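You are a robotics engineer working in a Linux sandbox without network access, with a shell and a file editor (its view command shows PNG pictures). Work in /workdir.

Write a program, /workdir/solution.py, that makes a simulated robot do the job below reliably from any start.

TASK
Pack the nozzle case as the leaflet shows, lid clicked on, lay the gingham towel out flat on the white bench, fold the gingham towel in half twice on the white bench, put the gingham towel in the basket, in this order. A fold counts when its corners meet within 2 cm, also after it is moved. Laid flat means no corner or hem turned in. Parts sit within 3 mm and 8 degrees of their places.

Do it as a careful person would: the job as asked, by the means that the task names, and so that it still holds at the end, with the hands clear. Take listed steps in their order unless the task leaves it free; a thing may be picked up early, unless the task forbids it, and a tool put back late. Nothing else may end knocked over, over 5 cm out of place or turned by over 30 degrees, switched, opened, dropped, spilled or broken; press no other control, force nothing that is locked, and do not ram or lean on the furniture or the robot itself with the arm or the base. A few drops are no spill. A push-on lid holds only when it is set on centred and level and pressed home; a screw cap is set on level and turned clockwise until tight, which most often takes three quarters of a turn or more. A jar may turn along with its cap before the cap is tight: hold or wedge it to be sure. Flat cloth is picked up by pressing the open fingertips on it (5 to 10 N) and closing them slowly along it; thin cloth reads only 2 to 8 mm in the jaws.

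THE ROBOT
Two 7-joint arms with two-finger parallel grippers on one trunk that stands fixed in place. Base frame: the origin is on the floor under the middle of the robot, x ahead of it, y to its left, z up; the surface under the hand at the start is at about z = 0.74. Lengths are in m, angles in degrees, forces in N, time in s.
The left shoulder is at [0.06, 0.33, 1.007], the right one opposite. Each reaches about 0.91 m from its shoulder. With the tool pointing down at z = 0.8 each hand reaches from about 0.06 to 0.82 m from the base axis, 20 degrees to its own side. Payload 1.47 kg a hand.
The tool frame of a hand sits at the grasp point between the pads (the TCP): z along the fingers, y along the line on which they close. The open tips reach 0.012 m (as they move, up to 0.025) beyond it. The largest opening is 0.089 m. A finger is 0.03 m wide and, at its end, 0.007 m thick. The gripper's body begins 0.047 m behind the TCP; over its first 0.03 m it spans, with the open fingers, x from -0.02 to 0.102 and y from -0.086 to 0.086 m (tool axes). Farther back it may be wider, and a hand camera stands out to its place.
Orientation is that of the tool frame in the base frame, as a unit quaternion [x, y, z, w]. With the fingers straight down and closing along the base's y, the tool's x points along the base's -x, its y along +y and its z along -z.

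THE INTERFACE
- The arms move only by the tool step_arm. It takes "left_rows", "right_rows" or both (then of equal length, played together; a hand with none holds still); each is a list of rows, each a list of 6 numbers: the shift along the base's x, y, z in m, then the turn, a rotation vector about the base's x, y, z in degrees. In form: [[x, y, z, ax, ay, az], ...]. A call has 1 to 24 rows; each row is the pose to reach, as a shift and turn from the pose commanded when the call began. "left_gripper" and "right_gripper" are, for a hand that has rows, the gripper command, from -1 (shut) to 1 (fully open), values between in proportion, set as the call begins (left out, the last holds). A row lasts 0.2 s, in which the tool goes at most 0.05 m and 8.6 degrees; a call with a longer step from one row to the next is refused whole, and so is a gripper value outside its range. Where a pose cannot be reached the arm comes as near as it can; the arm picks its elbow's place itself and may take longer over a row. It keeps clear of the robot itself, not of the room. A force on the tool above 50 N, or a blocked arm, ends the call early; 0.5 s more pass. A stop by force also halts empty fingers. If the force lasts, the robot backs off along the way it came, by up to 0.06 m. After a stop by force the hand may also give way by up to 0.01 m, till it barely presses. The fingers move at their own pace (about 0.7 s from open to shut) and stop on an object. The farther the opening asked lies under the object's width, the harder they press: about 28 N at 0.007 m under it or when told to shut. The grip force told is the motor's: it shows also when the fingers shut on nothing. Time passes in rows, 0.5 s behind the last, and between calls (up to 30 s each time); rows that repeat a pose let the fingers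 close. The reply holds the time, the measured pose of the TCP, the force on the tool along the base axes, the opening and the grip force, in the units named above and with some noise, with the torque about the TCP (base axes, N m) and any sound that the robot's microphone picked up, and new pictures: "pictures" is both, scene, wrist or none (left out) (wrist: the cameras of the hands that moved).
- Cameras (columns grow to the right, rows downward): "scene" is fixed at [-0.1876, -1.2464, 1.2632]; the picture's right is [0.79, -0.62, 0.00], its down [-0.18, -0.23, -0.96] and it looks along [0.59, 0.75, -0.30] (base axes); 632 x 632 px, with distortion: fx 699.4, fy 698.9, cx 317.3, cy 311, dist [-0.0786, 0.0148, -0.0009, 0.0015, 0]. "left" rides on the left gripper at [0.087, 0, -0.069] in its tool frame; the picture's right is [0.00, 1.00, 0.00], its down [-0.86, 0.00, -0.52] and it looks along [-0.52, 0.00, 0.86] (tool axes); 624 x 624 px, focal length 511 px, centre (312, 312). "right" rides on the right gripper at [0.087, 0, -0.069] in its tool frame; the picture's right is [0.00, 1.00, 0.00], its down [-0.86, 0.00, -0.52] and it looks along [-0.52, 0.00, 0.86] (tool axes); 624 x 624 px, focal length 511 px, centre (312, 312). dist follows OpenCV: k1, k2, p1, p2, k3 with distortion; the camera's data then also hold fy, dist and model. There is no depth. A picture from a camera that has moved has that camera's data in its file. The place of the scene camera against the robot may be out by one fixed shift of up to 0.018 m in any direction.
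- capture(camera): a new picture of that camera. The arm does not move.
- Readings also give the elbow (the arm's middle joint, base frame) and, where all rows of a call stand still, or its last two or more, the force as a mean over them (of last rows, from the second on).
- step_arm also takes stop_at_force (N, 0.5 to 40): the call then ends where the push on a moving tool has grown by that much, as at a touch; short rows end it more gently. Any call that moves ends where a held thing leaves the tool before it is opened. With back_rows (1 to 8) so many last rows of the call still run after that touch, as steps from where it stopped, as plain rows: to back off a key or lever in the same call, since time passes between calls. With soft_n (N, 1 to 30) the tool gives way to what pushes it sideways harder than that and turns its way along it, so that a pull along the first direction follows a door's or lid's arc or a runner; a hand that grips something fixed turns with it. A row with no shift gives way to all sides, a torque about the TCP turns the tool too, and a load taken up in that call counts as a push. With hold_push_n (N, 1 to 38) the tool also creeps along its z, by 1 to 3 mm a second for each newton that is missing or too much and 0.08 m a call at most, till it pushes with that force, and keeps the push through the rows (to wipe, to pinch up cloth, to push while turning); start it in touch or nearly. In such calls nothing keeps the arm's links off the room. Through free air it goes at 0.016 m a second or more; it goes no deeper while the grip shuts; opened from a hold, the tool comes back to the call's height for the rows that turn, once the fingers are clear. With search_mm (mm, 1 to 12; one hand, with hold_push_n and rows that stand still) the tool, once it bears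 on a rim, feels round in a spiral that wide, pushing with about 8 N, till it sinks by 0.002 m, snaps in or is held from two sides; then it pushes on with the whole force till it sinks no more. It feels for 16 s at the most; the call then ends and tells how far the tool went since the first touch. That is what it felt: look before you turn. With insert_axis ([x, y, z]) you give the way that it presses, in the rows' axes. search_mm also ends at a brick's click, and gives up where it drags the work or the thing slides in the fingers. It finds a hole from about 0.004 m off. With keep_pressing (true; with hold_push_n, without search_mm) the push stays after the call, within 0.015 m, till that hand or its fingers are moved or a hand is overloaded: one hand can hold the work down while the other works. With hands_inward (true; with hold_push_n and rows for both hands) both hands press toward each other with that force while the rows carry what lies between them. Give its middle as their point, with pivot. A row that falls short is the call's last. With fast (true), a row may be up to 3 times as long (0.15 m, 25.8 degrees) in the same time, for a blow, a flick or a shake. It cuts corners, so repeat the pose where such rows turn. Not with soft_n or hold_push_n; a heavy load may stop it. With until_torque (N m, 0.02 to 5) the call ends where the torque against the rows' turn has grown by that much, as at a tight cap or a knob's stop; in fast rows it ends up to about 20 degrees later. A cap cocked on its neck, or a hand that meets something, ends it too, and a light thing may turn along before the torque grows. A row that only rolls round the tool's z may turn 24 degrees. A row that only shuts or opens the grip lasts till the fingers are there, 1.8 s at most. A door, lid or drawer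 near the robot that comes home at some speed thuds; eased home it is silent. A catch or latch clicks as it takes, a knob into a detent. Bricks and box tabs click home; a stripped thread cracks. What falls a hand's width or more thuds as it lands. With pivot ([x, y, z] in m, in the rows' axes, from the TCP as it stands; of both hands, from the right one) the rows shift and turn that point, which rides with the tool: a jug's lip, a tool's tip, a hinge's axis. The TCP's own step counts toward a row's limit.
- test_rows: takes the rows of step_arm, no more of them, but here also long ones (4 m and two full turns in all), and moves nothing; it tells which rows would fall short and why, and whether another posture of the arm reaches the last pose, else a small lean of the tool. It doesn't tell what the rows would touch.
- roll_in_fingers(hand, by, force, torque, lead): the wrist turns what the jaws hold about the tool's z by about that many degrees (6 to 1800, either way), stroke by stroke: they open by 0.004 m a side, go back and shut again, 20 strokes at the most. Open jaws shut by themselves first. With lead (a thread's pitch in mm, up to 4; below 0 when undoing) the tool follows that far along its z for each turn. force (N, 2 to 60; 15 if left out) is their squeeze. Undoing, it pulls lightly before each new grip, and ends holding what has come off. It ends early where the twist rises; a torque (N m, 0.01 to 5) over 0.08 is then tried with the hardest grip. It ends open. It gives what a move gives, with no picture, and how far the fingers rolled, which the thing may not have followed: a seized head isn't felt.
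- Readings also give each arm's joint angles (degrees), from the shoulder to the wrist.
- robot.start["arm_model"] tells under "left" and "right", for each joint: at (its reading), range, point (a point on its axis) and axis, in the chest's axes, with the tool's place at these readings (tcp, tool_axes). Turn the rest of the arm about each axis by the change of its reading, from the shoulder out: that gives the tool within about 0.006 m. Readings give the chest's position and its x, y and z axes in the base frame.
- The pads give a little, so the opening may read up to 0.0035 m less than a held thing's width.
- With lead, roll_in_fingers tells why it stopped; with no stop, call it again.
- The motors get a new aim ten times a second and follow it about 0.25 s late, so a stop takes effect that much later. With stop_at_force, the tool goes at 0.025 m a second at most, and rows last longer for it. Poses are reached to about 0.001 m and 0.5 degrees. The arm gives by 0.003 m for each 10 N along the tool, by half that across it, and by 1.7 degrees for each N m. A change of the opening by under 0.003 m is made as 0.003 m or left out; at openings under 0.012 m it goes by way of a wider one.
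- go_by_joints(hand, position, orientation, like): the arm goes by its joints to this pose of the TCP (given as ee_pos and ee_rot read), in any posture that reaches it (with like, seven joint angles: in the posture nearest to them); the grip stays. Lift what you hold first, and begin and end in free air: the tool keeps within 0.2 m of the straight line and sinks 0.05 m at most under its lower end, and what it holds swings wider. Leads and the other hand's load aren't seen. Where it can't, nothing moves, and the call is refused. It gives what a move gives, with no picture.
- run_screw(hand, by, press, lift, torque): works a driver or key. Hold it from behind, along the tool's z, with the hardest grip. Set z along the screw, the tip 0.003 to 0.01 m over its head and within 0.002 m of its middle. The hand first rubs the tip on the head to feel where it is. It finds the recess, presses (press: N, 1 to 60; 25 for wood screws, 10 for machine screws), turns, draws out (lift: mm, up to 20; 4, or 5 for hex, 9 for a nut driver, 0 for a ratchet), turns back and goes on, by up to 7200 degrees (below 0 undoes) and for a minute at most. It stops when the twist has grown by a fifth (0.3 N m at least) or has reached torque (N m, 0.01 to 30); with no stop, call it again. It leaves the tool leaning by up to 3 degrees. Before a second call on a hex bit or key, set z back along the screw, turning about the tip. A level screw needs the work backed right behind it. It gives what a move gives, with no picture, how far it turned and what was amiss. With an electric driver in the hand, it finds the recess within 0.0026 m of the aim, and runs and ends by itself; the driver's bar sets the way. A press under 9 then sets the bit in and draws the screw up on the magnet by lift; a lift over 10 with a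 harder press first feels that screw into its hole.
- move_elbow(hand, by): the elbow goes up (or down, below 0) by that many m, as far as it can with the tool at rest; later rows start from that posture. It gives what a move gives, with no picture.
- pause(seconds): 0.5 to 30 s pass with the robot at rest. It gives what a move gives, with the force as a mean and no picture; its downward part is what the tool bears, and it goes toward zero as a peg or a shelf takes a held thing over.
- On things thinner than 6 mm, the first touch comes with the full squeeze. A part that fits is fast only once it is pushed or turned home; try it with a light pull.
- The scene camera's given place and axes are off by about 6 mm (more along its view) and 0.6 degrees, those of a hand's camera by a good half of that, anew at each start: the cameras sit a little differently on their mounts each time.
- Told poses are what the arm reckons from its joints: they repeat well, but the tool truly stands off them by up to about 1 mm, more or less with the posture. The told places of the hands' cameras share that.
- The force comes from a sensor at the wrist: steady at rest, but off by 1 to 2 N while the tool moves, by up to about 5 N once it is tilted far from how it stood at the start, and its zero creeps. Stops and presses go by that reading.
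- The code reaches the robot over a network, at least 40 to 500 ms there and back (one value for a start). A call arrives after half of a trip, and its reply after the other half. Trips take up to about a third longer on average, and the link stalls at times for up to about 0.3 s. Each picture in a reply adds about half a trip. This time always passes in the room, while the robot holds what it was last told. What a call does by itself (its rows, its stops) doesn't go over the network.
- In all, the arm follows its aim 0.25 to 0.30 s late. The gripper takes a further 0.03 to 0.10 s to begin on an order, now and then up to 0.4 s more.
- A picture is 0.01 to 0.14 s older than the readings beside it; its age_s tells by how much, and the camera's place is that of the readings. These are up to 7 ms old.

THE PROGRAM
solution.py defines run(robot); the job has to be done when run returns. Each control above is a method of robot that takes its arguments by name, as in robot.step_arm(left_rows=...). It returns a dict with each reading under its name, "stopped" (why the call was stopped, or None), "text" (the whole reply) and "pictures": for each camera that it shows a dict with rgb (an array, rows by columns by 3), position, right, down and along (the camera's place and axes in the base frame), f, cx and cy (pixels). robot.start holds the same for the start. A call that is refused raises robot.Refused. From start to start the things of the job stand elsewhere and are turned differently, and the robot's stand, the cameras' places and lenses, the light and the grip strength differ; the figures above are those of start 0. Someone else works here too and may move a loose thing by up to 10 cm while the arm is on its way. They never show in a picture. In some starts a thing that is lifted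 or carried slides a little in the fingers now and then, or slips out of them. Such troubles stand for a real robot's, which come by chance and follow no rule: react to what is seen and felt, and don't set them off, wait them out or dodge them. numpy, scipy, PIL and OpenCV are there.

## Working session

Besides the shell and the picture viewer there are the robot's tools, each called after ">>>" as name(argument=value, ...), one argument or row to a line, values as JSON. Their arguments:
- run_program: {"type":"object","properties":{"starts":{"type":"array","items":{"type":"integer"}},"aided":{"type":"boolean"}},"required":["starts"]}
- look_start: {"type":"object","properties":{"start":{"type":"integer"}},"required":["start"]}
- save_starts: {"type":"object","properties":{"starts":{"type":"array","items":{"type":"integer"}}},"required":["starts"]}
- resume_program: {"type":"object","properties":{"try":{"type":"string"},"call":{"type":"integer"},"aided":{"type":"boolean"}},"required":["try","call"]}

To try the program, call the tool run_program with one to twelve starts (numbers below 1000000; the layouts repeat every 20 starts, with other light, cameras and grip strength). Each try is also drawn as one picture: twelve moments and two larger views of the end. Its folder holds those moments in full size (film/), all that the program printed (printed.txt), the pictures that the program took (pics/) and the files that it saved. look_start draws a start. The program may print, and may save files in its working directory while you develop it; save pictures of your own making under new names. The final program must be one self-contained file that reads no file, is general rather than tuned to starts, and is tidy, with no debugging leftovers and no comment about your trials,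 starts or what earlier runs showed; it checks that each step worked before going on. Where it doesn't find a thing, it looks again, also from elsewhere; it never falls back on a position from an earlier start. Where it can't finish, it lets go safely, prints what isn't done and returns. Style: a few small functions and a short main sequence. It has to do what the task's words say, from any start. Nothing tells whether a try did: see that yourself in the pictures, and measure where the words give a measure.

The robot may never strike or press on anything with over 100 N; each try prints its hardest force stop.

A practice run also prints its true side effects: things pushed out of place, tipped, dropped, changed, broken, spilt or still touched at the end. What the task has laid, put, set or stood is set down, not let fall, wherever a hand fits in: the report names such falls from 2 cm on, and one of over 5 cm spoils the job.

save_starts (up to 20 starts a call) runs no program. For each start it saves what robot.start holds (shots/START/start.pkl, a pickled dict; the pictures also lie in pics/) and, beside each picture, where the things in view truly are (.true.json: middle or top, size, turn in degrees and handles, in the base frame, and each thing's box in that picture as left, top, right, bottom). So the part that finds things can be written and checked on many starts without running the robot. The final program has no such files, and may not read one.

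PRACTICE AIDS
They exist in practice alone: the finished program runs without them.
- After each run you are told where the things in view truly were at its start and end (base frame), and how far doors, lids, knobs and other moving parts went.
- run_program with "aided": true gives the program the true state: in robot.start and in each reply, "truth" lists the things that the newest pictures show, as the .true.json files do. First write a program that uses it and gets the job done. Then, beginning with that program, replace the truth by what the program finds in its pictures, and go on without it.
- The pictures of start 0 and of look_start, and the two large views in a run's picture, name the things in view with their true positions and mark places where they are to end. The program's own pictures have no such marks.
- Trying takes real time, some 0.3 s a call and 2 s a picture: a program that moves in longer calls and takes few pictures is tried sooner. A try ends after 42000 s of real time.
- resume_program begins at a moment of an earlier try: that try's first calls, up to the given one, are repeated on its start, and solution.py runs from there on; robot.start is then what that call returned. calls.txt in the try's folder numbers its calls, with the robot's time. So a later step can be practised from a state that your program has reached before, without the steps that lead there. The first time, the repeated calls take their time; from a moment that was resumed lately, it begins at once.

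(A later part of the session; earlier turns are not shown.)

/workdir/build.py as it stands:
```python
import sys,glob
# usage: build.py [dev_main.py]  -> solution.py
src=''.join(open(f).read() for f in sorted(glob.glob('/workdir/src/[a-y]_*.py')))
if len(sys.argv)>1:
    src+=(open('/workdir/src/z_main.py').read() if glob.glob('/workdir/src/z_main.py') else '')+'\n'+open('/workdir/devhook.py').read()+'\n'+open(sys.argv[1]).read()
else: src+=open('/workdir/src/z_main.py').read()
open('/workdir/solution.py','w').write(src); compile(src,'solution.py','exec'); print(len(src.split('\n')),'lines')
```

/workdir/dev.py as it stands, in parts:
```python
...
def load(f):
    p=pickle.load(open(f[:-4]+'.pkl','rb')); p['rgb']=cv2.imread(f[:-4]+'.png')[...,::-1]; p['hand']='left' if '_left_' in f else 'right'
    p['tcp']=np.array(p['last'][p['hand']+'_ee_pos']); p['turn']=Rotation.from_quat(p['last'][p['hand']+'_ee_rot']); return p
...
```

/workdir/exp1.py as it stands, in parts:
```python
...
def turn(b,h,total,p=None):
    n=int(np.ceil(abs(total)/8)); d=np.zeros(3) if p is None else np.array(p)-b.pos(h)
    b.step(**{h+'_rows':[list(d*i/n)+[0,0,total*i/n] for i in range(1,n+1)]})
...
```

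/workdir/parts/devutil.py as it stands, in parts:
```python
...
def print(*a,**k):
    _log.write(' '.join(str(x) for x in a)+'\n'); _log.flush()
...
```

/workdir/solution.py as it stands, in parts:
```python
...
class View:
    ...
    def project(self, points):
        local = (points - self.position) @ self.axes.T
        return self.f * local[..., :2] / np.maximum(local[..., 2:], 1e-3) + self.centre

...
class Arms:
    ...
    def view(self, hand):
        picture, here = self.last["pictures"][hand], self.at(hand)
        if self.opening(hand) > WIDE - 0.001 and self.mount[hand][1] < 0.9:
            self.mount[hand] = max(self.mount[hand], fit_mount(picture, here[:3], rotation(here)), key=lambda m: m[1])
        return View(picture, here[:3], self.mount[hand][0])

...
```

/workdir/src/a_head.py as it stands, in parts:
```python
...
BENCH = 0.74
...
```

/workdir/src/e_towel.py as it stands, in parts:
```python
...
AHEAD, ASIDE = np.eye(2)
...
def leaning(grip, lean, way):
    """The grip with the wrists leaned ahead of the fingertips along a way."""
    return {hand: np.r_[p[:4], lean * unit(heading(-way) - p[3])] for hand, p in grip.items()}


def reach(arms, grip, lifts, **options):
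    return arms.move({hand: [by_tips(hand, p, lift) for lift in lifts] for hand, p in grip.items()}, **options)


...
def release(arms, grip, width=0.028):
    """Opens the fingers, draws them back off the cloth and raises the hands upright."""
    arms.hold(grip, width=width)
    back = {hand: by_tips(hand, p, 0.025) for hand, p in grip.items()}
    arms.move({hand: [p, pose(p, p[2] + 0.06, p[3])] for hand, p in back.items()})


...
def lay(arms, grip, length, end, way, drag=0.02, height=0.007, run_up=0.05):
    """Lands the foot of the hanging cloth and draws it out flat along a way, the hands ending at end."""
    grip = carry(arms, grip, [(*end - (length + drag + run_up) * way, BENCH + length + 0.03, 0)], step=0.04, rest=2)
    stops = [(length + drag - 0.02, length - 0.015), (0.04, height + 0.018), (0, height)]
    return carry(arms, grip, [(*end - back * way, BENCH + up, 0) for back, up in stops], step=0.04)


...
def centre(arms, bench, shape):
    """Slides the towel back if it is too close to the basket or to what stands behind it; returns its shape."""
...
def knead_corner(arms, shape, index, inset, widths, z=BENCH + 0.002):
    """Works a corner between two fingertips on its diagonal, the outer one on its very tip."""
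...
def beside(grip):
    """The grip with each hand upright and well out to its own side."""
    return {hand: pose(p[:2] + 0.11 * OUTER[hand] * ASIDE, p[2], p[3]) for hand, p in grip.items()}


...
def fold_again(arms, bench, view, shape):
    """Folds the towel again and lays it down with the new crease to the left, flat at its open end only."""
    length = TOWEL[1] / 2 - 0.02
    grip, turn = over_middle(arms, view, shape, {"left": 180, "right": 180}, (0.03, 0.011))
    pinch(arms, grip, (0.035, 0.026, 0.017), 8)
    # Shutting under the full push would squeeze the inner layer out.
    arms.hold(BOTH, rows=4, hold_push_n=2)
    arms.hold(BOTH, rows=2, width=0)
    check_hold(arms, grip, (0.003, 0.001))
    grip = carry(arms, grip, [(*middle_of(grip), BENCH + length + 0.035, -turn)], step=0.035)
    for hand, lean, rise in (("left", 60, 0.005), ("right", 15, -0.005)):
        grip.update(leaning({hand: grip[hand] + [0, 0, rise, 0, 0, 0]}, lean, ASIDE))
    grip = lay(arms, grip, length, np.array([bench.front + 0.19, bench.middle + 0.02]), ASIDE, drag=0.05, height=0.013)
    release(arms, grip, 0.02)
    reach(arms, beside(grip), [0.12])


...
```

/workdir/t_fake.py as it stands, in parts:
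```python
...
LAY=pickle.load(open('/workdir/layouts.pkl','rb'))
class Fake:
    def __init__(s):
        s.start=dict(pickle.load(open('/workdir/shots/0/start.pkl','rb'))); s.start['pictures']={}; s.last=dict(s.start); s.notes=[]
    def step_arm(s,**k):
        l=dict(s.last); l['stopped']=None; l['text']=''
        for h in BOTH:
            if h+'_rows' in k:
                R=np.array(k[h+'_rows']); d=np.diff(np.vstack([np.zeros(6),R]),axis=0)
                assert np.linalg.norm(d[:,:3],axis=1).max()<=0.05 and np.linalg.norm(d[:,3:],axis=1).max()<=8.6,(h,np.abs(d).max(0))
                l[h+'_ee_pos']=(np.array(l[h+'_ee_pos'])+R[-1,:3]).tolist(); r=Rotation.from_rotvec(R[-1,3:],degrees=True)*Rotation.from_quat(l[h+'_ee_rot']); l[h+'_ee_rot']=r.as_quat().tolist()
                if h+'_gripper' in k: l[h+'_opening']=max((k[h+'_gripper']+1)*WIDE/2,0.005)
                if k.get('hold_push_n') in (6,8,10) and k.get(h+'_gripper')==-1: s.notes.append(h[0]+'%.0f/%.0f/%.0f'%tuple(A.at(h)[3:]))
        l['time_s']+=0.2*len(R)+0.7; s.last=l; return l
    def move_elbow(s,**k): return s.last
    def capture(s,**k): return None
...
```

```bash
cd /workdir && cp -r src src_bak_050 && python3 - <<'E'
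s=open('src/e_towel.py').read()
a=s.index('    for hand, lean, rise in (("left", 60, 0.005)')
b=s.index('    release(arms, grip, 0.02)\n    reach(arms, beside(grip), [0.12])')
s=s[:a]+'''    end = np.array([bench.front + 0.19, bench.middle - bench.half + length + 0.08])
    grip = lay(arms, leaning(grip, 45, ASIDE), length, end, ASIDE, drag=0.04, height=0.012, run_up=0.025)
'''+s[b:]
s=s.replace('"""Folds the towel again and lays it down with the new crease to the left, flat at its open end only."""','"""Lifts the folded towel across its middle in the same way and lays it down with the new crease to the left."""')
open('src/e_towel.py','w').write(s)
E
grep -n "def fold_again" -A16 src/e_towel.py
python3 build.py && cp solution.py final_050.py && awk 'length>120' solution.py | wc -l && awk '{ if (length>m) m=length } END {print m}' solution.py
sed -i 's/^class Fake:/class Fake:\n    Refused=type("Refused",(Exception,),{})\n    def go_by_joints(s,**k): return s.last/' t_fake.py && python3 t_fake.py 2>&1 | tail -12
```

```text
333:def fold_again(arms, bench, view, shape):
334-    """Lifts the folded towel across its middle in the same way and lays it down with the new crease to the left."""
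335-    length = TOWEL[1] / 2 - 0.02
336-    grip, turn = over_middle(arms, view, shape, {"left": 180, "right": 180}, (0.03, 0.011))
337-    pinch(arms, grip, (0.035, 0.026, 0.017), 8)
338-    # Shutting under the full push would squeeze the inner layer out.
339-    arms.hold(BOTH, rows=4, hold_push_n=2)
340-    arms.hold(BOTH, rows=2, width=0)
341-    check_hold(arms, grip, (0.003, 0.001))
342-    grip = carry(arms, grip, [(*middle_of(grip), BENCH + length + 0.035, -turn)], step=0.035)
343-    end = np.array([bench.front + 0.19, bench.middle - bench.half + length + 0.08])
344-    grip = lay(arms, leaning(grip, 45, ASIDE), length, end, ASIDE, drag=0.04, height=0.012, run_up=0.025)
345-    release(arms, grip, 0.02)
346-    reach(arms, beside(grip), [0.12])
347-
348-
349-def folds_in(shape):
1070 lines
5
124
0 0.25 0.07 0.278 1 l180/-0/-0 r360/-0/0 |-0/45 -0/45 |0/0 247
2 0.30 0.00 0.252 -1 l180/-0/0 r360/-0/0 |-0/45 -0/45 |-0/0 247
6 0.25 0.17 0.273 1 l180/-0/0 r360/-0/0 |-0/45 -1/43 |-0/0 246
13 0.20 -0.01 0.265 -1 l180/-0/0 r360/-0/0 |-0/45 -0/45 |-0/0 247
14 0.40 0.09 0.280 1 l-0/-0/0 r180/-0/0 |-0/45 -0/45 |-0/-0 247
```

```bash
cd /workdir && awk 'length>120 {print FILENAME": "FNR": "$0}' src/*.py; cat m_log.py | head -3 >/dev/null; python3 - <<'E'
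import pickle
L=pickle.load(open('/workdir/layouts.pkl','rb'))
for k in range(20): print(k,{a:(round(b,3) if isinstance(b,float) else b) for a,b in L[k].items() if isinstance(b,float)})
E
```

```text
src/a_head.py: 50:     """1 where a pose is too far out for the arm, -1 where it folds the arm up or puts its elbow too far left, else 0."""
src/d_see.py: 19:         rgb = cv2.remap(view.rgb / white, np.float32(view.project(points)), None, cv2.INTER_LINEAR, borderValue=(0.7,) * 3)
src/e_towel.py: 1: # ---------------------------------------------------------------- handling cloth; a grip holds each hand's fingertip pose
src/e_towel.py: 284:                 return knead_corner(arms, centre(arms, bench, shape), 3, 0.024, (0.044, 0.034, 0.024, 0.044), BENCH + 0.012)
src/e_towel.py: 297:     """Brings a far and a near hand (yaws, in this order) over the towel's middle line; returns the grip and its turn."""
0 {'front': 0.256, 'tray': np.float64(-0.21), 'basket': np.float64(0.346), 'by': 0.045}
1 {'front': 0.306, 'tray': np.float64(-0.24), 'basket': np.float64(0.34), 'by': 0.045}
2 {'front': 0.306, 'tray': np.float64(-0.252), 'basket': np.float64(0.252), 'by': 0.045}
3 {'front': 0.256, 'tray': np.float64(-0.285), 'basket': np.float64(0.285), 'by': -0.005}
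4 {'front': 0.256, 'tray': np.float64(-0.331), 'basket': np.float64(0.226), 'by': -0.055}
5 {'front': 0.306, 'tray': np.float64(-0.285), 'basket': np.float64(0.264), 'by': -0.005}
6 {'front': 0.256, 'tray': np.float64(-0.099), 'basket': np.float64(0.446), 'by': 0.145}
7 {'front': 0.256, 'tray': np.float64(-0.132), 'basket': np.float64(0.368), 'by': 0.145}
8 {'front': 0.256, 'tray': np.float64(-0.185), 'basket': np.float64(0.356), 'by': 0.095}
9 {'front': 0.306, 'tray': np.float64(-0.268), 'basket': np.float64(0.272), 'by': -0.005}
10 {'front': 0.306, 'tray': np.float64(-0.175), 'basket': np.float64(0.317), 'by': 0.095}
11 {'front': 0.256, 'tray': np.float64(-0.185), 'basket': np.float64(0.314), 'by': 0.095}
12 {'front': 0.356, 'tray': np.float64(-0.248), 'basket': np.float64(0.266), 'by': -0.005}
13 {'front': 0.206, 'tray': np.float64(-0.279), 'basket': np.float64(0.251), 'by': -0.005}
14 {'front': 0.406, 'tray': np.float64(-0.185), 'basket': np.float64(0.374), 'by': 0.095}
15 {'front': 0.256, 'tray': np.float64(-0.185), 'basket': np.float64(0.371), 'by': 0.095}
16 {'front': 0.356, 'tray': np.float64(-0.285), 'basket': np.float64(0.211), 'by': -0.005}
17 {'front': 0.306, 'tray': np.float64(-0.172), 'basket': np.float64(0.332), 'by': 0.095}
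18 {'front': 0.206, 'tray': np.float64(-0.142), 'basket': np.float64(0.408), 'by': 0.145}
19 {'front': 0.256, 'tray': np.float64(-0.185), 'basket': np.float64(0.384), 'by': 0.095}
```

```bash
cd /workdir && python3 - <<'E'
def sub(f,a,b):
    s=open(f).read(); assert s.count(a)==1,(f,a); open(f,'w').write(s.replace(a,b))
sub('src/a_head.py','"""1 where a pose is too far out for the arm, -1 where it folds the arm up or puts its elbow too far left, else 0."""','"""1 where a pose is too far out, -1 where it folds the arm up or puts its elbow too far left, else 0."""')
sub('src/d_see.py','''        rgb = cv2.remap(view.rgb / white, np.float32(view.project(points)), None, cv2.INTER_LINEAR, borderValue=(0.7,) * 3)
''','''        pixels = np.float32(view.project(points))
        rgb = cv2.remap(view.rgb / white, pixels, None, cv2.INTER_LINEAR, borderValue=(0.7,) * 3)
''')
sub('src/e_towel.py',"# ---------------------------------------------------------------- handling cloth; a grip holds each hand's fingertip pose","# ---------------------------------------------------------------- handling cloth (a grip: each hand's fingertip pose)")
sub('src/e_towel.py','''                return knead_corner(arms, centre(arms, bench, shape), 3, 0.024, (0.044, 0.034, 0.024, 0.044), BENCH + 0.012)
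''','''                shape = centre(arms, bench, shape)
                return knead_corner(arms, shape, 3, 0.024, (0.044, 0.034, 0.024, 0.044), BENCH + 0.012)
''')
sub('src/e_towel.py','''"""Brings a far and a near hand (yaws, in this order) over the towel's middle line; returns the grip and its turn."""''','''"""Brings a far and a near hand (in the order of yaws) over the towel's middle line; returns grip and turn."""''')
E
python3 build.py && cp solution.py final_050.py && awk 'length>120' solution.py | wc -l; python3 build.py m_log.py
```

```text
1072 lines
0
1168 lines
```

>>> run_program(
  starts=[1200,1202,1204,1206,1207,1210,1211,1213,1214,1216,1217,1218],
  aided=true,
)

```text
start 1200: the program ran to its end; ended at 517 s after 324 calls; force stops 0; side effects: none; picture: runs/050_start1200/film.png
truly, at the start (base frame, m): nozzle case middle [0.501, -0.333, 0.76], turned -76.0 degrees; large piping nozzle middle [0.403, -0.291, 0.764], turned -76.0 degrees; large piping nozzle middle [0.35, -0.348, 0.764], turned -76.0 degrees; large piping nozzle middle [0.424, -0.374, 0.764], turned -76.0 degrees; large piping nozzle middle [0.371, -0.431, 0.764], turned -76.0 degrees; small piping nozzle middle [0.34, -0.306, 0.759], turned -76.0 degrees; small piping nozzle middle [0.413, -0.332, 0.759], turned -76.0 degrees; small piping nozzle middle [0.361, -0.39, 0.759], turned -76.0 degrees; small piping nozzle middle [0.434, -0.416, 0.759], turned -76.0 degrees; nozzle case lid middle [0.584, -0.312, 0.769], turned -76.0 degrees; gingham towel middle [0.454, 0.023, 0.762], its own corners [[0.441, 0.047, 0.741], [0.523, -0.1, 0.745], [0.374, -0.082, 0.741], [0.417, 0.193, 0.761]], 21% lying open; white bench top [0.596, 0.045, 0.74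], turned -90.0 degrees
truly, at the end (base frame, m): nozzle case middle [0.508, -0.331, 0.76], turned -76.0 degrees; large piping nozzle middle [0.514, -0.309, 0.776], turned -71.0 degrees; large piping nozzle middle [0.506, -0.273, 0.776], turned -73.0 degrees; large piping nozzle middle [0.523, -0.345, 0.776], turned -71.0 degrees; large piping nozzle middle [0.533, -0.382, 0.776], turned -76.0 degrees; small piping nozzle middle [0.481, -0.28, 0.771], turned -76.0 degrees; small piping nozzle middle [0.498, -0.352, 0.771], turned -76.0 degrees; small piping nozzle middle [0.489, -0.317, 0.771], turned -76.0 degrees; small piping nozzle middle [0.506, -0.388, 0.771], turned -76.0 degrees; nozzle case lid middle [0.508, -0.331, 0.776], turned -76.0 degrees; gingham towel middle [0.433, 0.457, 0.749], its own corners [[0.538, 0.371, 0.746], [0.535, 0.368, 0.752], [0.535, 0.367, 0.753], [0.537, 0.372, 0.763]], 26% lying open; white bench top [0.596, 0.045, 0.74], turned -90.0 degrees; basket top [0.435, 0.475, 0.745], turned -93.0 degrees; draining tray middle [0.464, -0.343, 0.744], turned -76.0 degrees; basket middle [0.435, 0.475, 0.762], turned -93.0 degrees
The case is packed and shut, and the towel lies folded in the basket.

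start 1202: the program ran to its end; ended at 545 s after 331 calls; force stops 0; side effects: none; picture: runs/050_start1202/film.png
truly, at the start (base frame, m): nozzle case middle [0.555, -0.355, 0.76], turned -86.0 degrees; large piping nozzle middle [0.465, -0.297, 0.764], turned -86.0 degrees; large piping nozzle middle [0.403, -0.344, 0.764], turned -86.0 degrees; large piping nozzle middle [0.471, -0.382, 0.764], turned -86.0 degrees; large piping nozzle middle [0.41, -0.43, 0.764], turned -86.0 degrees; small piping nozzle middle [0.4, -0.301, 0.759], turned -86.0 degrees; small piping nozzle middle [0.468, -0.339, 0.759], turned -86.0 degrees; small piping nozzle middle [0.406, -0.387, 0.759], turned -86.0 degrees; small piping nozzle middle [0.474, -0.425, 0.759], turned -86.0 degrees; nozzle case lid middle [0.639, -0.349, 0.769], turned -86.0 degrees; gingham towel middle [0.504, 0.023, 0.762], its own corners [[0.491, 0.048, 0.741], [0.573, -0.1, 0.745], [0.424, -0.082, 0.741], [0.467, 0.193, 0.761]], 21% lying open; white bench top [0.646, 0.045, 0.74], turned -90.0 degrees; draining tray middle [0.515, -0.358, 0.744], turned -86.0 degrees; basket middle [0.489, 0.397, 0.762], turned -79.0 degrees; nozzle leaflet middle [0.851, 0.082, 0.873], turned -89.0 degrees
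truly, at the end (base frame, m): nozzle case middle [0.565, -0.354, 0.76], turned -85.0 degrees; large piping nozzle middle [0.571, -0.296, 0.776], turned -87.0 degrees; large piping nozzle middle [0.575, -0.334, 0.776], turned -85.0 degrees; large piping nozzle middle [0.578, -0.37, 0.776], turned -84.0 degrees; large piping nozzle middle [0.581, -0.407, 0.776], turned -86.0 degrees; small piping nozzle middle [0.549, -0.336, 0.771], turned -86.0 degrees; small piping nozzle middle [0.545, -0.299, 0.771], turned -86.0 degrees; small piping nozzle middle [0.555, -0.409, 0.771], turned -85.0 degrees; small piping nozzle middle [0.552, -0.373, 0.771], turned -85.0 degrees; nozzle case lid middle [0.565, -0.354, 0.776], turned -85.0 degrees; gingham towel middle [0.481, 0.382, 0.749], its own corners [[0.601, 0.327, 0.746], [0.593, 0.327, 0.747], [0.604, 0.323, 0.762], [0.603, 0.333, 0.765]], 26% lying open; basket top [0.489, 0.397, 0.745], turned -79.0 degrees; draining tray middle [0.52, -0.358, 0.744], turned -86.0 degrees; basket middle [0.489, 0.397, 0.762], turned -79.0 degrees
The case is packed and shut, and the towel lies folded in the basket.

start 1204: the program ran to its end; ended at 580 s after 365 calls; force stops 0; side effects: none; picture: runs/050_start1204/film.png
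truly, at the start (base frame, m): nozzle case middle [0.503, -0.43, 0.76], turned -88.0 degrees; large piping nozzle middle [0.416, -0.369, 0.764], turned -88.0 degrees; large piping nozzle middle [0.353, -0.414, 0.764], turned -88.0 degrees; large piping nozzle middle [0.419, -0.455, 0.764], turned -88.0 degrees; large piping nozzle middle [0.356, -0.5, 0.764], turned -88.0 degrees; small piping nozzle middle [0.351, -0.371, 0.759], turned -88.0 degrees; small piping nozzle middle [0.418, -0.412, 0.759], turned -88.0 degrees; small piping nozzle middle [0.354, -0.457, 0.759], turned -88.0 degrees; small piping nozzle middle [0.421, -0.498, 0.759], turned -88.0 degrees; nozzle case lid middle [0.588, -0.427, 0.769], turned -88.0 degrees; gingham towel middle [0.454, -0.077, 0.762], its own corners [[0.441, -0.053, 0.741], [0.523, -0.2, 0.745], [0.374, -0.182, 0.741], [0.417, 0.093, 0.761]], 21% lying open; white bench top [0.596, -0.055, 0.74], turned -90.0 degrees; basket top [0.484, 0.351, 0.745], turned -87.0 degrees; draining tray middle [0.463, -0.432, 0.744], turned -88.0 degrees; nozzle leaflet middle [0.756, -0.03, 0.873], turned -81.0 degrees
truly, at the end (base frame, m): nozzle case middle [0.51, -0.432, 0.76], turned -88.0 degrees; large piping nozzle middle [0.522, -0.449, 0.776], turned -85.0 degrees; large piping nozzle middle [0.523, -0.486, 0.776], turned -88.0 degrees; small piping nozzle middle [0.499, -0.488, 0.771], turned -88.0 degrees; nozzle case lid middle [0.51, -0.432, 0.776], turned -88.0 degrees; gingham towel middle [0.477, 0.328, 0.749], its own corners [[0.589, 0.259, 0.747], [0.592, 0.245, 0.746], [0.587, 0.246, 0.761], [0.585, 0.263, 0.76]], 27% lying open; white bench top [0.596, -0.055, 0.74], turned -90.0 degrees; basket top [0.484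, 0.351, 0.745], turned -87.0 degrees; draining tray middle [0.467, -0.433, 0.744], turned -88.0 degrees; basket middle [0.484, 0.351, 0.762], turned -87.0 degrees
The case is packed and shut, and the towel lies folded in the basket.

start 1206: the program ran to its end; ended at 536 s after 323 calls; force stops 0; side effects: none; picture: runs/050_start1206/film.png
truly, at the start (base frame, m): nozzle case middle [0.503, -0.208, 0.76], turned -94.0 degrees; large piping nozzle middle [0.423, -0.138, 0.764], turned -94.0 degrees; large piping nozzle middle [0.355, -0.177, 0.764], turned -94.0 degrees; large piping nozzle middle [0.417, -0.224, 0.764], turned -94.0 degrees; large piping nozzle middle [0.35, -0.263, 0.764], turned -94.0 degrees; small piping nozzle middle [0.358, -0.134, 0.759], turned -94.0 degrees; small piping nozzle middle [0.42, -0.181, 0.759], turned -94.0 degrees; small piping nozzle middle [0.352, -0.22, 0.759], turned -94.0 degrees; small piping nozzle middle [0.415, -0.267, 0.759], turned -94.0 degrees; nozzle case lid middle [0.588, -0.213, 0.769], turned -94.0 degrees; gingham towel middle [0.454, 0.123, 0.762], its own corners [[0.441, 0.147, 0.741], [0.523, 0.0, 0.745], [0.374, 0.018, 0.741], [0.417, 0.293, 0.761]], 21% lying open; white bench top [0.596, 0.145, 0.74], turned -90.0 degrees; basket top [0.476, 0.564, 0.745], turned -90.0 degrees; draining tray middle [0.464, -0.205, 0.744], turned -94.0 degrees; nozzle leaflet middle [0.773, 0.165, 0.873], turned -100.0 degrees
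truly, at the end (base frame, m): nozzle case middle [0.512, -0.204, 0.76], turned -93.0 degrees; large piping nozzle middle [0.526, -0.149, 0.776], turned -91.0 degrees; large piping nozzle middle [0.524, -0.185, 0.776], turned -87.0 degrees; large piping nozzle middle [0.522, -0.222, 0.776], turned -93.0 degrees; large piping nozzle middle [0.52, -0.261, 0.776], turned -94.0 degrees; small piping nozzle middle [0.5, -0.148, 0.771], turned -94.0 degrees; small piping nozzle middle [0.498, -0.185, 0.771], turned -93.0 degrees; small piping nozzle middle [0.496, -0.222, 0.771], turned -93.0 degrees; small piping nozzle middle [0.494, -0.259, 0.771], turned -94.0 degrees; nozzle case lid middle [0.512, -0.204, 0.776], turned -93.0 degrees; gingham towel middle [0.472, 0.554, 0.749], its own corners [[0.571, 0.469, 0.746], [0.573, 0.463, 0.748], [0.574, 0.463, 0.755], [0.581, 0.472, 0.756]], 26% lying open; white bench top [0.596, 0.145, 0.74], turned -90.0 degrees; basket top [0.476, 0.565, 0.745], turned -90.0 degrees; draining tray middle [0.467, -0.204, 0.744], turned -93.0 degrees; basket middle [0.476, 0.565, 0.762], turned -90.0 degrees
The case is packed and shut, and the towel lies folded in the basket.

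start 1207: the program ran to its end; ended at 609 s after 340 calls; force stops 0; side effects: none; picture: runs/050_start1207/film.png
truly, at the start (base frame, m): nozzle case middle [0.501, -0.234, 0.76], turned -92.0 degrees; large piping nozzle middle [0.418, -0.167, 0.764], turned -92.0 degrees; large piping nozzle middle [0.352, -0.208, 0.764], turned -92.0 degrees; large piping nozzle middle [0.415, -0.253, 0.764], turned -92.0 degrees; large piping nozzle middle [0.349, -0.294, 0.764], turned -92.0 degrees; small piping nozzle middle [0.353, -0.165, 0.759], turned -92.0 degrees; small piping nozzle middle [0.417, -0.21, 0.759], turned -92.0 degrees; small piping nozzle middle [0.35, -0.251, 0.759], turned -92.0 degrees; small piping nozzle middle [0.414, -0.296, 0.759], turned -92.0 degrees; nozzle case lid middle [0.586, -0.237, 0.769], turned -92.0 degrees; gingham towel middle [0.454, 0.123, 0.762], its own corners [[0.441, 0.147, 0.741], [0.523, 0.0, 0.745], [0.374, 0.018, 0.741], [0.417, 0.293, 0.761]], 21% lying open; white bench top [0.596, 0.145, 0.74], turned -90.0 degrees; basket top [0.471, 0.506, 0.745], turned -98.0 degrees; draining tray middle [0.461, -0.233, 0.744], turned -92.0 degrees; nozzle leaflet middle [0.778, 0.161, 0.873], turned -90.0 degrees; basket middle [0.471, 0.506, 0.762], turned -98.0 degrees
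truly, at the end (base frame, m): nozzle case middle [0.516, -0.234, 0.76], turned -93.0 degrees; large piping nozzle middle [0.53, -0.179, 0.776], turned -90.0 degrees; large piping nozzle middle [0.528, -0.216, 0.776], turned -95.0 degrees; large piping nozzle middle [0.526, -0.254, 0.776], turned -96.0 degrees; large piping nozzle middle [0.524, -0.29, 0.776], turned -92.0 degrees; small piping nozzle middle [0.499, -0.288, 0.771], turned -93.0 degrees; small piping nozzle middle [0.501, -0.252, 0.771], turned -93.0 degrees; small piping nozzle middle [0.504, -0.179, 0.771], turned -93.0 degrees; small piping nozzle middle [0.503, -0.216, 0.771], turned -94.0 degrees; nozzle case lid middle [0.516, -0.234, 0.776], turned -93.0 degrees; gingham towel middle [0.46, 0.497, 0.749], its own corners [[0.557, 0.405, 0.746], [0.559, 0.402, 0.748], [0.557, 0.402, 0.752], [0.559, 0.407, 0.758]], 25% lying open; white bench top [0.596, 0.145, 0.74], turned -90.0 degrees; basket top [0.471, 0.506, 0.745], turned -98.0 degrees; draining tray middle [0.474, -0.234, 0.744], turned -93.0 degrees; basket middle [0.471, 0.506, 0.762], turned -98.0 degrees
The case is packed and shut, and the towel lies folded in the basket.

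start 1210: the program ran to its end; ended at 555 s after 322 calls; force stops 0; side effects: none; picture: runs/050_start1210/film.png
truly, at the start (base frame, m): nozzle case middle [0.554, -0.278, 0.76], turned -92.0 degrees; large piping nozzle middle [0.472, -0.21, 0.764], turned -92.0 degrees; large piping nozzle middle [0.405, -0.25, 0.764], turned -92.0 degrees; large piping nozzle middle [0.468, -0.296, 0.764], turned -92.0 degrees; large piping nozzle middle [0.401, -0.336, 0.764], turned -92.0 degrees; small piping nozzle middle [0.407, -0.207, 0.759], turned -92.0 degrees; small piping nozzle middle [0.47, -0.253, 0.759], turned -92.0 degrees; small piping nozzle middle [0.403, -0.293, 0.759], turned -92.0 degrees; small piping nozzle middle [0.466, -0.339, 0.759], turned -92.0 degrees; nozzle case lid middle [0.639, -0.281, 0.769], turned -92.0 degrees; gingham towel middle [0.504, 0.073, 0.762], its own corners [[0.491, 0.097, 0.741], [0.573, -0.05, 0.745], [0.424, -0.032, 0.741], [0.467, 0.243, 0.761]], 21% lying open; white bench top [0.646, 0.095, 0.74], turned -90.0 degrees; draining tray middle [0.514, -0.276, 0.744], turned -92.0 degrees; nozzle leaflet middle [0.805, 0.079, 0.873], turned -83.0 degrees; basket middle [0.479, 0.448, 0.762], turned -85.0 degrees
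truly, at the end (base frame, m): nozzle case middle [0.557, -0.286, 0.76], turned -88.0 degrees; large piping nozzle middle [0.568, -0.229, 0.776], turned -89.0 degrees; large piping nozzle middle [0.57, -0.304, 0.776], turned -87.0 degrees; large piping nozzle middle [0.569, -0.266, 0.776], turned -89.0 degrees; large piping nozzle middle [0.571, -0.341, 0.776], turned -90.0 degrees; small piping nozzle middle [0.561, -0.289, 0.761], turned -28.0 degrees; small piping nozzle middle [0.563, -0.324, 0.761], turned -36.0 degrees; small piping nozzle middle [0.551, -0.269, 0.776], turned -100.0 degrees; nozzle case lid middle [0.557, -0.286, 0.776], turned -88.0 degrees; gingham towel middle [0.476, 0.438, 0.749], its own corners [[0.588, 0.368, 0.746], [0.59, 0.364, 0.747], [0.59, 0.364, 0.75], [0.59, 0.368, 0.756]], 26% lying open; basket top [0.479, 0.448, 0.745], turned -85.0 degrees; draining tray middle [0.513, -0.288, 0.744], turned -88.0 degrees; basket middle [0.479, 0.448, 0.762], turned -85.0 degrees
The case is packed and shut, and the towel lies folded in the basket.

start 1211: the program ran to its end; ended at 642 s after 338 calls; force stops 0; side effects: none; picture: runs/050_start1211/film.png
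truly, at the start (base frame, m): nozzle case middle [0.501, -0.28, 0.76], turned -90.0 degrees; large piping nozzle middle [0.416, -0.216, 0.764], turned -90.0 degrees; large piping nozzle middle [0.351, -0.259, 0.764], turned -90.0 degrees; large piping nozzle middle [0.416, -0.302, 0.764], turned -90.0 degrees; large piping nozzle middle [0.351, -0.345, 0.764], turned -90.0 degrees; small piping nozzle middle [0.351, -0.216, 0.759], turned -90.0 degrees; small piping nozzle middle [0.416, -0.259, 0.759], turned -90.0 degrees; small piping nozzle middle [0.351, -0.302, 0.759], turned -90.0 degrees; small piping nozzle middle [0.416, -0.345, 0.759], turned -90.0 degrees; nozzle case lid middle [0.586, -0.28, 0.769], turned -90.0 degrees; gingham towel middle [0.454, 0.073, 0.762], its own corners [[0.441, 0.097, 0.741], [0.523, -0.05, 0.745], [0.374, -0.032, 0.741], [0.417, 0.243, 0.761]], 21% lying open; white bench top [0.596, 0.095, 0.74], turned -90.0 degrees; basket top [0.441, 0.454, 0.745], turned -99.0 degrees; draining tray middle [0.461, -0.28, 0.744], turned -90.0 degrees; nozzle leaflet middle [0.78, 0.11, 0.873], turned -105.0 degrees; basket middle [0.441, 0.454, 0.762], turned -99.0 degrees
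truly, at the end (base frame, m): nozzle case middle [0.51, -0.279, 0.76], turned -89.0 degrees; large piping nozzle middle [0.52, -0.224, 0.776], turned -89.0 degrees; small piping nozzle middle [0.494, -0.224, 0.771], turned -89.0 degrees; small piping nozzle middle [0.495, -0.261, 0.771], turned -89.0 degrees; small piping nozzle middle [0.494, -0.298, 0.771], turned -90.0 degrees; nozzle case lid middle [0.51, -0.279, 0.776], turned -89.0 degrees; gingham towel middle [0.429, 0.442, 0.749], its own corners [[0.52, 0.344, 0.746], [0.524, 0.342, 0.747], [0.52, 0.342, 0.756], [0.521, 0.346, 0.756]], 25% lying open; white bench top [0.596, 0.095, 0.74], turned -90.0 degrees; basket top [0.441, 0.454, 0.745], turned -99.0 degrees; draining tray middle [0.465, -0.281, 0.744], turned -89.0 degrees; basket middle [0.441, 0.454, 0.762], turned -99.0 degrees
The case is packed and shut, and the towel lies folded in the basket.

start 1213: the program ran to its end; ended at 234 s after 174 calls; force stops 1, the hardest at 50 N; side effects: none; picture: runs/050_start1213/film.png
truly, at the start (base frame, m): nozzle case middle [0.453, -0.385, 0.76], turned -93.0 degrees; large piping nozzle middle [0.372, -0.316, 0.764], turned -93.0 degrees; large piping nozzle middle [0.305, -0.355, 0.764], turned -93.0 degrees; large piping nozzle middle [0.367, -0.402, 0.764], turned -93.0 degrees; large piping nozzle middle [0.3, -0.441, 0.764], turned -93.0 degrees; small piping nozzle middle [0.307, -0.312, 0.759], turned -93.0 degrees; small piping nozzle middle [0.37, -0.359, 0.759], turned -93.0 degrees; small piping nozzle middle [0.302, -0.398, 0.759], turned -93.0 degrees; small piping nozzle middle [0.365, -0.445, 0.759], turned -93.0 degrees; nozzle case lid middle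 [0.538, -0.39, 0.769], turned -93.0 degrees; gingham towel middle [0.404, -0.027, 0.762], its own corners [[0.391, -0.003, 0.741], [0.473, -0.15, 0.745], [0.324, -0.132, 0.741], [0.367, 0.143, 0.761]], 21% lying open; white bench top [0.546, -0.005, 0.74], turned -90.0 degrees; draining tray middle [0.413, -0.383, 0.744], turned -93.0 degrees; nozzle leaflet middle [0.716, -0.041, 0.873], turned -84.0 degrees
truly, at the end (base frame, m): nozzle case middle [0.46, -0.388, 0.76], turned -94.0 degrees; large piping nozzle middle [0.476, -0.333, 0.776], turned -93.0 degrees; large piping nozzle middle [0.47, -0.407, 0.776], turned -90.0 degrees; large piping nozzle middle [0.473, -0.37, 0.776], turned -91.0 degrees; large piping nozzle middle [0.468, -0.445, 0.776], turned -93.0 degrees; small piping nozzle middle [0.442, -0.443, 0.771], turned -94.0 degrees; small piping nozzle middle [0.449, -0.333, 0.771], turned -92.0 degrees; small piping nozzle middle [0.447, -0.37, 0.771], turned -93.0 degrees; small piping nozzle middle [0.444, -0.407, 0.771], turned -93.0 degrees; nozzle case lid middle [0.46, -0.388, 0.776], turned -94.0 degrees; gingham towel middle [0.404, -0.027, 0.762], its own corners [[0.391, -0.003, 0.741], [0.473, -0.15, 0.745], [0.324, -0.132, 0.741], [0.367, 0.143, 0.761]], 21% lying open; white bench top [0.546, -0.005, 0.74], turned -90.0 degrees; draining tray middle [0.417, -0.384, 0.744], turned -93.0 degrees; nozzle leaflet middle [0.716, -0.041, 0.873], turned -84.0 degrees
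Stopped: cannot see the nozzle case. Not done: click the lid on, lay the towel flat, fold it twice, put it in the basket.

start 1214: the program ran to its end; ended at 745 s after 410 calls; force stops 0; side effects: none; picture: runs/050_start1214/film.png
truly, at the start (base frame, m): nozzle case middle [0.651, -0.28, 0.76], turned -90.0 degrees; large piping nozzle middle [0.566, -0.216, 0.764], turned -90.0 degrees; large piping nozzle middle [0.501, -0.259, 0.764], turned -90.0 degrees; large piping nozzle middle [0.566, -0.302, 0.764], turned -90.0 degrees; large piping nozzle middle [0.501, -0.345, 0.764], turned -90.0 degrees; small piping nozzle middle [0.501, -0.216, 0.759], turned -90.0 degrees; small piping nozzle middle [0.566, -0.259, 0.759], turned -90.0 degrees; small piping nozzle middle [0.501, -0.302, 0.759], turned -90.0 degrees; small piping nozzle middle [0.566, -0.345, 0.759], turned -90.0 degrees; nozzle case lid middle [0.736, -0.28, 0.769], turned -90.0 degrees; gingham towel middle [0.604, 0.073, 0.762], its own corners [[0.591, 0.097, 0.741], [0.673, -0.05, 0.745], [0.524, -0.032, 0.741], [0.567, 0.243, 0.761]], 21% lying open; white bench top [0.746, 0.095, 0.74], turned -90.0 degrees; basket top [0.591, 0.497, 0.745], turned -88.0 degrees; draining tray middle [0.611, -0.28, 0.744], turned -90.0 degrees
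truly, at the end (base frame, m): nozzle case middle [0.659, -0.279, 0.76], turned -90.0 degrees; large piping nozzle middle [0.671, -0.259, 0.776], turned -86.0 degrees; large piping nozzle middle [0.671, -0.296, 0.776], turned -85.0 degrees; large piping nozzle middle [0.671, -0.223, 0.776], turned -90.0 degrees; large piping nozzle middle [0.671, -0.334, 0.776], turned -90.0 degrees; small piping nozzle middle [0.646, -0.223, 0.771], turned -90.0 degrees; small piping nozzle middle [0.644, -0.333, 0.771], turned -89.0 degrees; small piping nozzle middle [0.646, -0.297, 0.771], turned -90.0 degrees; small piping nozzle middle [0.645, -0.26, 0.771], turned -89.0 degrees; nozzle case lid middle [0.66, -0.279, 0.776], turned -90.0 degrees; gingham towel middle [0.583, 0.486, 0.749], its own corners [[0.681, 0.396, 0.76], [0.697, 0.409, 0.752], [0.684, 0.4, 0.747], [0.674, 0.397, 0.746]], 26% lying open; basket top [0.591, 0.498, 0.745], turned -88.0 degrees; draining tray middle [0.615, -0.28, 0.744], turned -90.0 degrees; basket middle [0.591, 0.498, 0.762], turned -88.0 degrees
The case is packed and shut, and the towel lies folded in the basket.

start 1216: the program ran to its end; ended at 612 s after 378 calls; force stops 0; side effects: none; picture: runs/050_start1216/film.png
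truly, at the start (base frame, m): nozzle case middle [0.601, -0.38, 0.76], turned -90.0 degrees; large piping nozzle middle [0.516, -0.315, 0.764], turned -90.0 degrees; large piping nozzle middle [0.451, -0.358, 0.764], turned -90.0 degrees; large piping nozzle middle [0.516, -0.401, 0.764], turned -90.0 degrees; large piping nozzle middle [0.451, -0.444, 0.764], turned -90.0 degrees; small piping nozzle middle [0.451, -0.315, 0.759], turned -90.0 degrees; small piping nozzle middle [0.516, -0.358, 0.759], turned -90.0 degrees; small piping nozzle middle [0.451, -0.401, 0.759], turned -90.0 degrees; small piping nozzle middle [0.516, -0.444, 0.759], turned -90.0 degrees; nozzle case lid middle [0.686, -0.38, 0.769], turned -90.0 degrees; gingham towel middle [0.554, -0.027, 0.762], its own corners [[0.541, -0.002, 0.741], [0.623, -0.15, 0.745], [0.474, -0.132, 0.741], [0.517, 0.143, 0.761]], 21% lying open; white bench top [0.696, -0.005, 0.74], turned -90.0 degrees; basket top [0.541, 0.351, 0.745], turned -99.0 degrees; draining tray middle [0.561, -0.38, 0.744], turned -90.0 degrees
truly, at the end (base frame, m): nozzle case middle [0.612, -0.373, 0.76], turned -90.0 degrees; large piping nozzle middle [0.623, -0.317, 0.776], turned -94.0 degrees; large piping nozzle middle [0.624, -0.391, 0.776], turned -88.0 degrees; large piping nozzle middle [0.623, -0.354, 0.776], turned -93.0 degrees; large piping nozzle middle [0.623, -0.428, 0.776], turned -90.0 degrees; small piping nozzle middle [0.598, -0.317, 0.771], turned -90.0 degrees; small piping nozzle middle [0.598, -0.354, 0.771], turned -89.0 degrees; small piping nozzle middle [0.598, -0.391, 0.771], turned -90.0 degrees; small piping nozzle middle [0.598, -0.428, 0.771], turned -90.0 degrees; nozzle case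 lid middle [0.612, -0.373, 0.776], turned -90.0 degrees; gingham towel middle [0.522, 0.342, 0.75], its own corners [[0.608, 0.232, 0.749], [0.579, 0.231, 0.772], [0.604, 0.24, 0.753], [0.599, 0.242, 0.762]], 27% lying open; white bench top [0.696, -0.005, 0.74], turned -90.0 degrees; draining tray middle [0.566, -0.379, 0.744], turned -90.0 degrees; basket middle [0.541, 0.351, 0.762], turned -99.0 degrees; nozzle leaflet middle [0.901, -0.041, 0.873], turned -83.0 degrees; purple t-shirt middle [0.858, 0.381, 0.776], its own corners (two of the hem, then the upper outer ends) [[0.862, 0.301, 0.745], [0.855, 0.374, 0.745], [0.959, 0.426, 0.745], [0.78, 0.329, 0.745]], the middle of its top edge [0.886, 0.464, 0.749], 20% lying open
Stopped: the towel does not lie folded on the bench or in the basket. Not done: put it in the basket.

start 1217: the program ran to its end; ended at 609 s after 344 calls; force stops 0; side effects: none; picture: runs/050_start1217/film.png
truly, at the start (base frame, m): nozzle case middle [0.552, -0.269, 0.76], turned -89.0 degrees; large piping nozzle middle [0.466, -0.206, 0.764], turned -89.0 degrees; large piping nozzle middle [0.402, -0.25, 0.764], turned -89.0 degrees; large piping nozzle middle [0.467, -0.292, 0.764], turned -89.0 degrees; large piping nozzle middle [0.403, -0.336, 0.764], turned -89.0 degrees; small piping nozzle middle [0.401, -0.207, 0.759], turned -89.0 degrees; small piping nozzle middle [0.467, -0.249, 0.759], turned -89.0 degrees; small piping nozzle middle [0.402, -0.293, 0.759], turned -89.0 degrees; small piping nozzle middle [0.468, -0.335, 0.759], turned -89.0 degrees; nozzle case lid middle [0.637, -0.268, 0.769], turned -89.0 degrees; gingham towel middle [0.504, 0.073, 0.762], its own corners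 [[0.491, 0.097, 0.741], [0.573, -0.05, 0.745], [0.424, -0.032, 0.741], [0.467, 0.243, 0.761]], 21% lying open; white bench top [0.646, 0.095, 0.74], turned -90.0 degrees; draining tray middle [0.512, -0.27, 0.744], turned -89.0 degrees; basket middle [0.499, 0.455, 0.762], turned -88.0 degrees
truly, at the end (base frame, m): nozzle case middle [0.56, -0.268, 0.76], turned -89.0 degrees; large piping nozzle middle [0.572, -0.286, 0.776], turned -86.0 degrees; large piping nozzle middle [0.571, -0.249, 0.776], turned -86.0 degrees; large piping nozzle middle [0.57, -0.212, 0.776], turned -89.0 degrees; large piping nozzle middle [0.572, -0.324, 0.776], turned -89.0 degrees; small piping nozzle middle [0.545, -0.213, 0.771], turned -89.0 degrees; small piping nozzle middle [0.546, -0.288, 0.771], turned -89.0 degrees; small piping nozzle middle [0.547, -0.324, 0.771], turned -88.0 degrees; small piping nozzle middle [0.545, -0.251, 0.771], turned -89.0 degrees; nozzle case lid middle [0.56, -0.268, 0.776], turned -89.0 degrees; gingham towel middle [0.494, 0.442, 0.748], its own corners [[0.606, 0.363, 0.747], [0.602, 0.36, 0.75], [0.601, 0.358, 0.752], [0.602, 0.363, 0.755]], 26% lying open; white bench top [0.646, 0.095, 0.74], turned -90.0 degrees; basket top [0.499, 0.458, 0.745], turned -88.0 degrees; draining tray middle [0.516, -0.269, 0.744], turned -89.0 degrees; basket middle [0.499, 0.458, 0.762], turned -88.0 degrees
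The case is packed and shut, and the towel lies folded in the basket.

start 1218: the program ran to its end; ended at 526 s after 333 calls; force stops 0; side effects: none; picture: runs/050_start1218/film.png
truly, at the start (base frame, m): nozzle case middle [0.45, -0.24, 0.76], turned -89.0 degrees; large piping nozzle middle [0.365, -0.176, 0.764], turned -89.0 degrees; large piping nozzle middle [0.3, -0.22, 0.764], turned -89.0 degrees; large piping nozzle middle [0.366, -0.262, 0.764], turned -89.0 degrees; large piping nozzle middle [0.301, -0.306, 0.764], turned -89.0 degrees; small piping nozzle middle [0.3, -0.177, 0.759], turned -89.0 degrees; small piping nozzle middle [0.365, -0.219, 0.759], turned -89.0 degrees; small piping nozzle middle [0.301, -0.263, 0.759], turned -89.0 degrees; small piping nozzle middle [0.366, -0.305, 0.759], turned -89.0 degrees; nozzle case lid middle [0.535, -0.239, 0.769], turned -89.0 degrees; gingham towel middle [0.404, 0.123, 0.762], its own corners [[0.391, 0.147, 0.741], [0.473, 0.0, 0.745], [0.324, 0.018, 0.741], [0.367, 0.293, 0.761]], 21% lying open; white bench top [0.546, 0.145, 0.74], turned -90.0 degrees; basket top [0.413, 0.528, 0.745], turned -89.0 degrees; draining tray middle [0.41, -0.24, 0.744], turned -89.0 degrees; nozzle leaflet middle [0.714, 0.114, 0.873], turned -99.0 degrees; basket middle [0.413, 0.528, 0.762], turned -89.0 degrees
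truly, at the end (base frame, m): nozzle case middle [0.456, -0.238, 0.76], turned -89.0 degrees; large piping nozzle middle [0.466, -0.182, 0.776], turned -88.0 degrees; large piping nozzle middle [0.467, -0.218, 0.776], turned -85.0 degrees; large piping nozzle middle [0.467, -0.255, 0.776], turned -92.0 degrees; large piping nozzle middle [0.469, -0.293, 0.776], turned -89.0 degrees; small piping nozzle middle [0.442, -0.257, 0.771], turned -89.0 degrees; small piping nozzle middle [0.441, -0.22, 0.771], turned -89.0 degrees; small piping nozzle middle [0.44, -0.184, 0.771], turned -90.0 degrees; small piping nozzle middle [0.443, -0.294, 0.771], turned -89.0 degrees; nozzle case lid middle [0.456, -0.238, 0.776], turned -89.0 degrees; gingham towel middle [0.412, 0.519, 0.749], its own corners [[0.514, 0.436, 0.746], [0.516, 0.434, 0.748], [0.518, 0.434, 0.759], [0.522, 0.442, 0.76]], 26% lying open; white bench top [0.546, 0.145, 0.74], turned -90.0 degrees; basket top [0.413, 0.528, 0.745], turned -89.0 degrees; draining tray middle [0.414, -0.24, 0.744], turned -89.0 degrees; basket middle [0.413, 0.528, 0.762], turned -89.0 degrees
The case is packed and shut, and the towel lies folded in the basket.
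```

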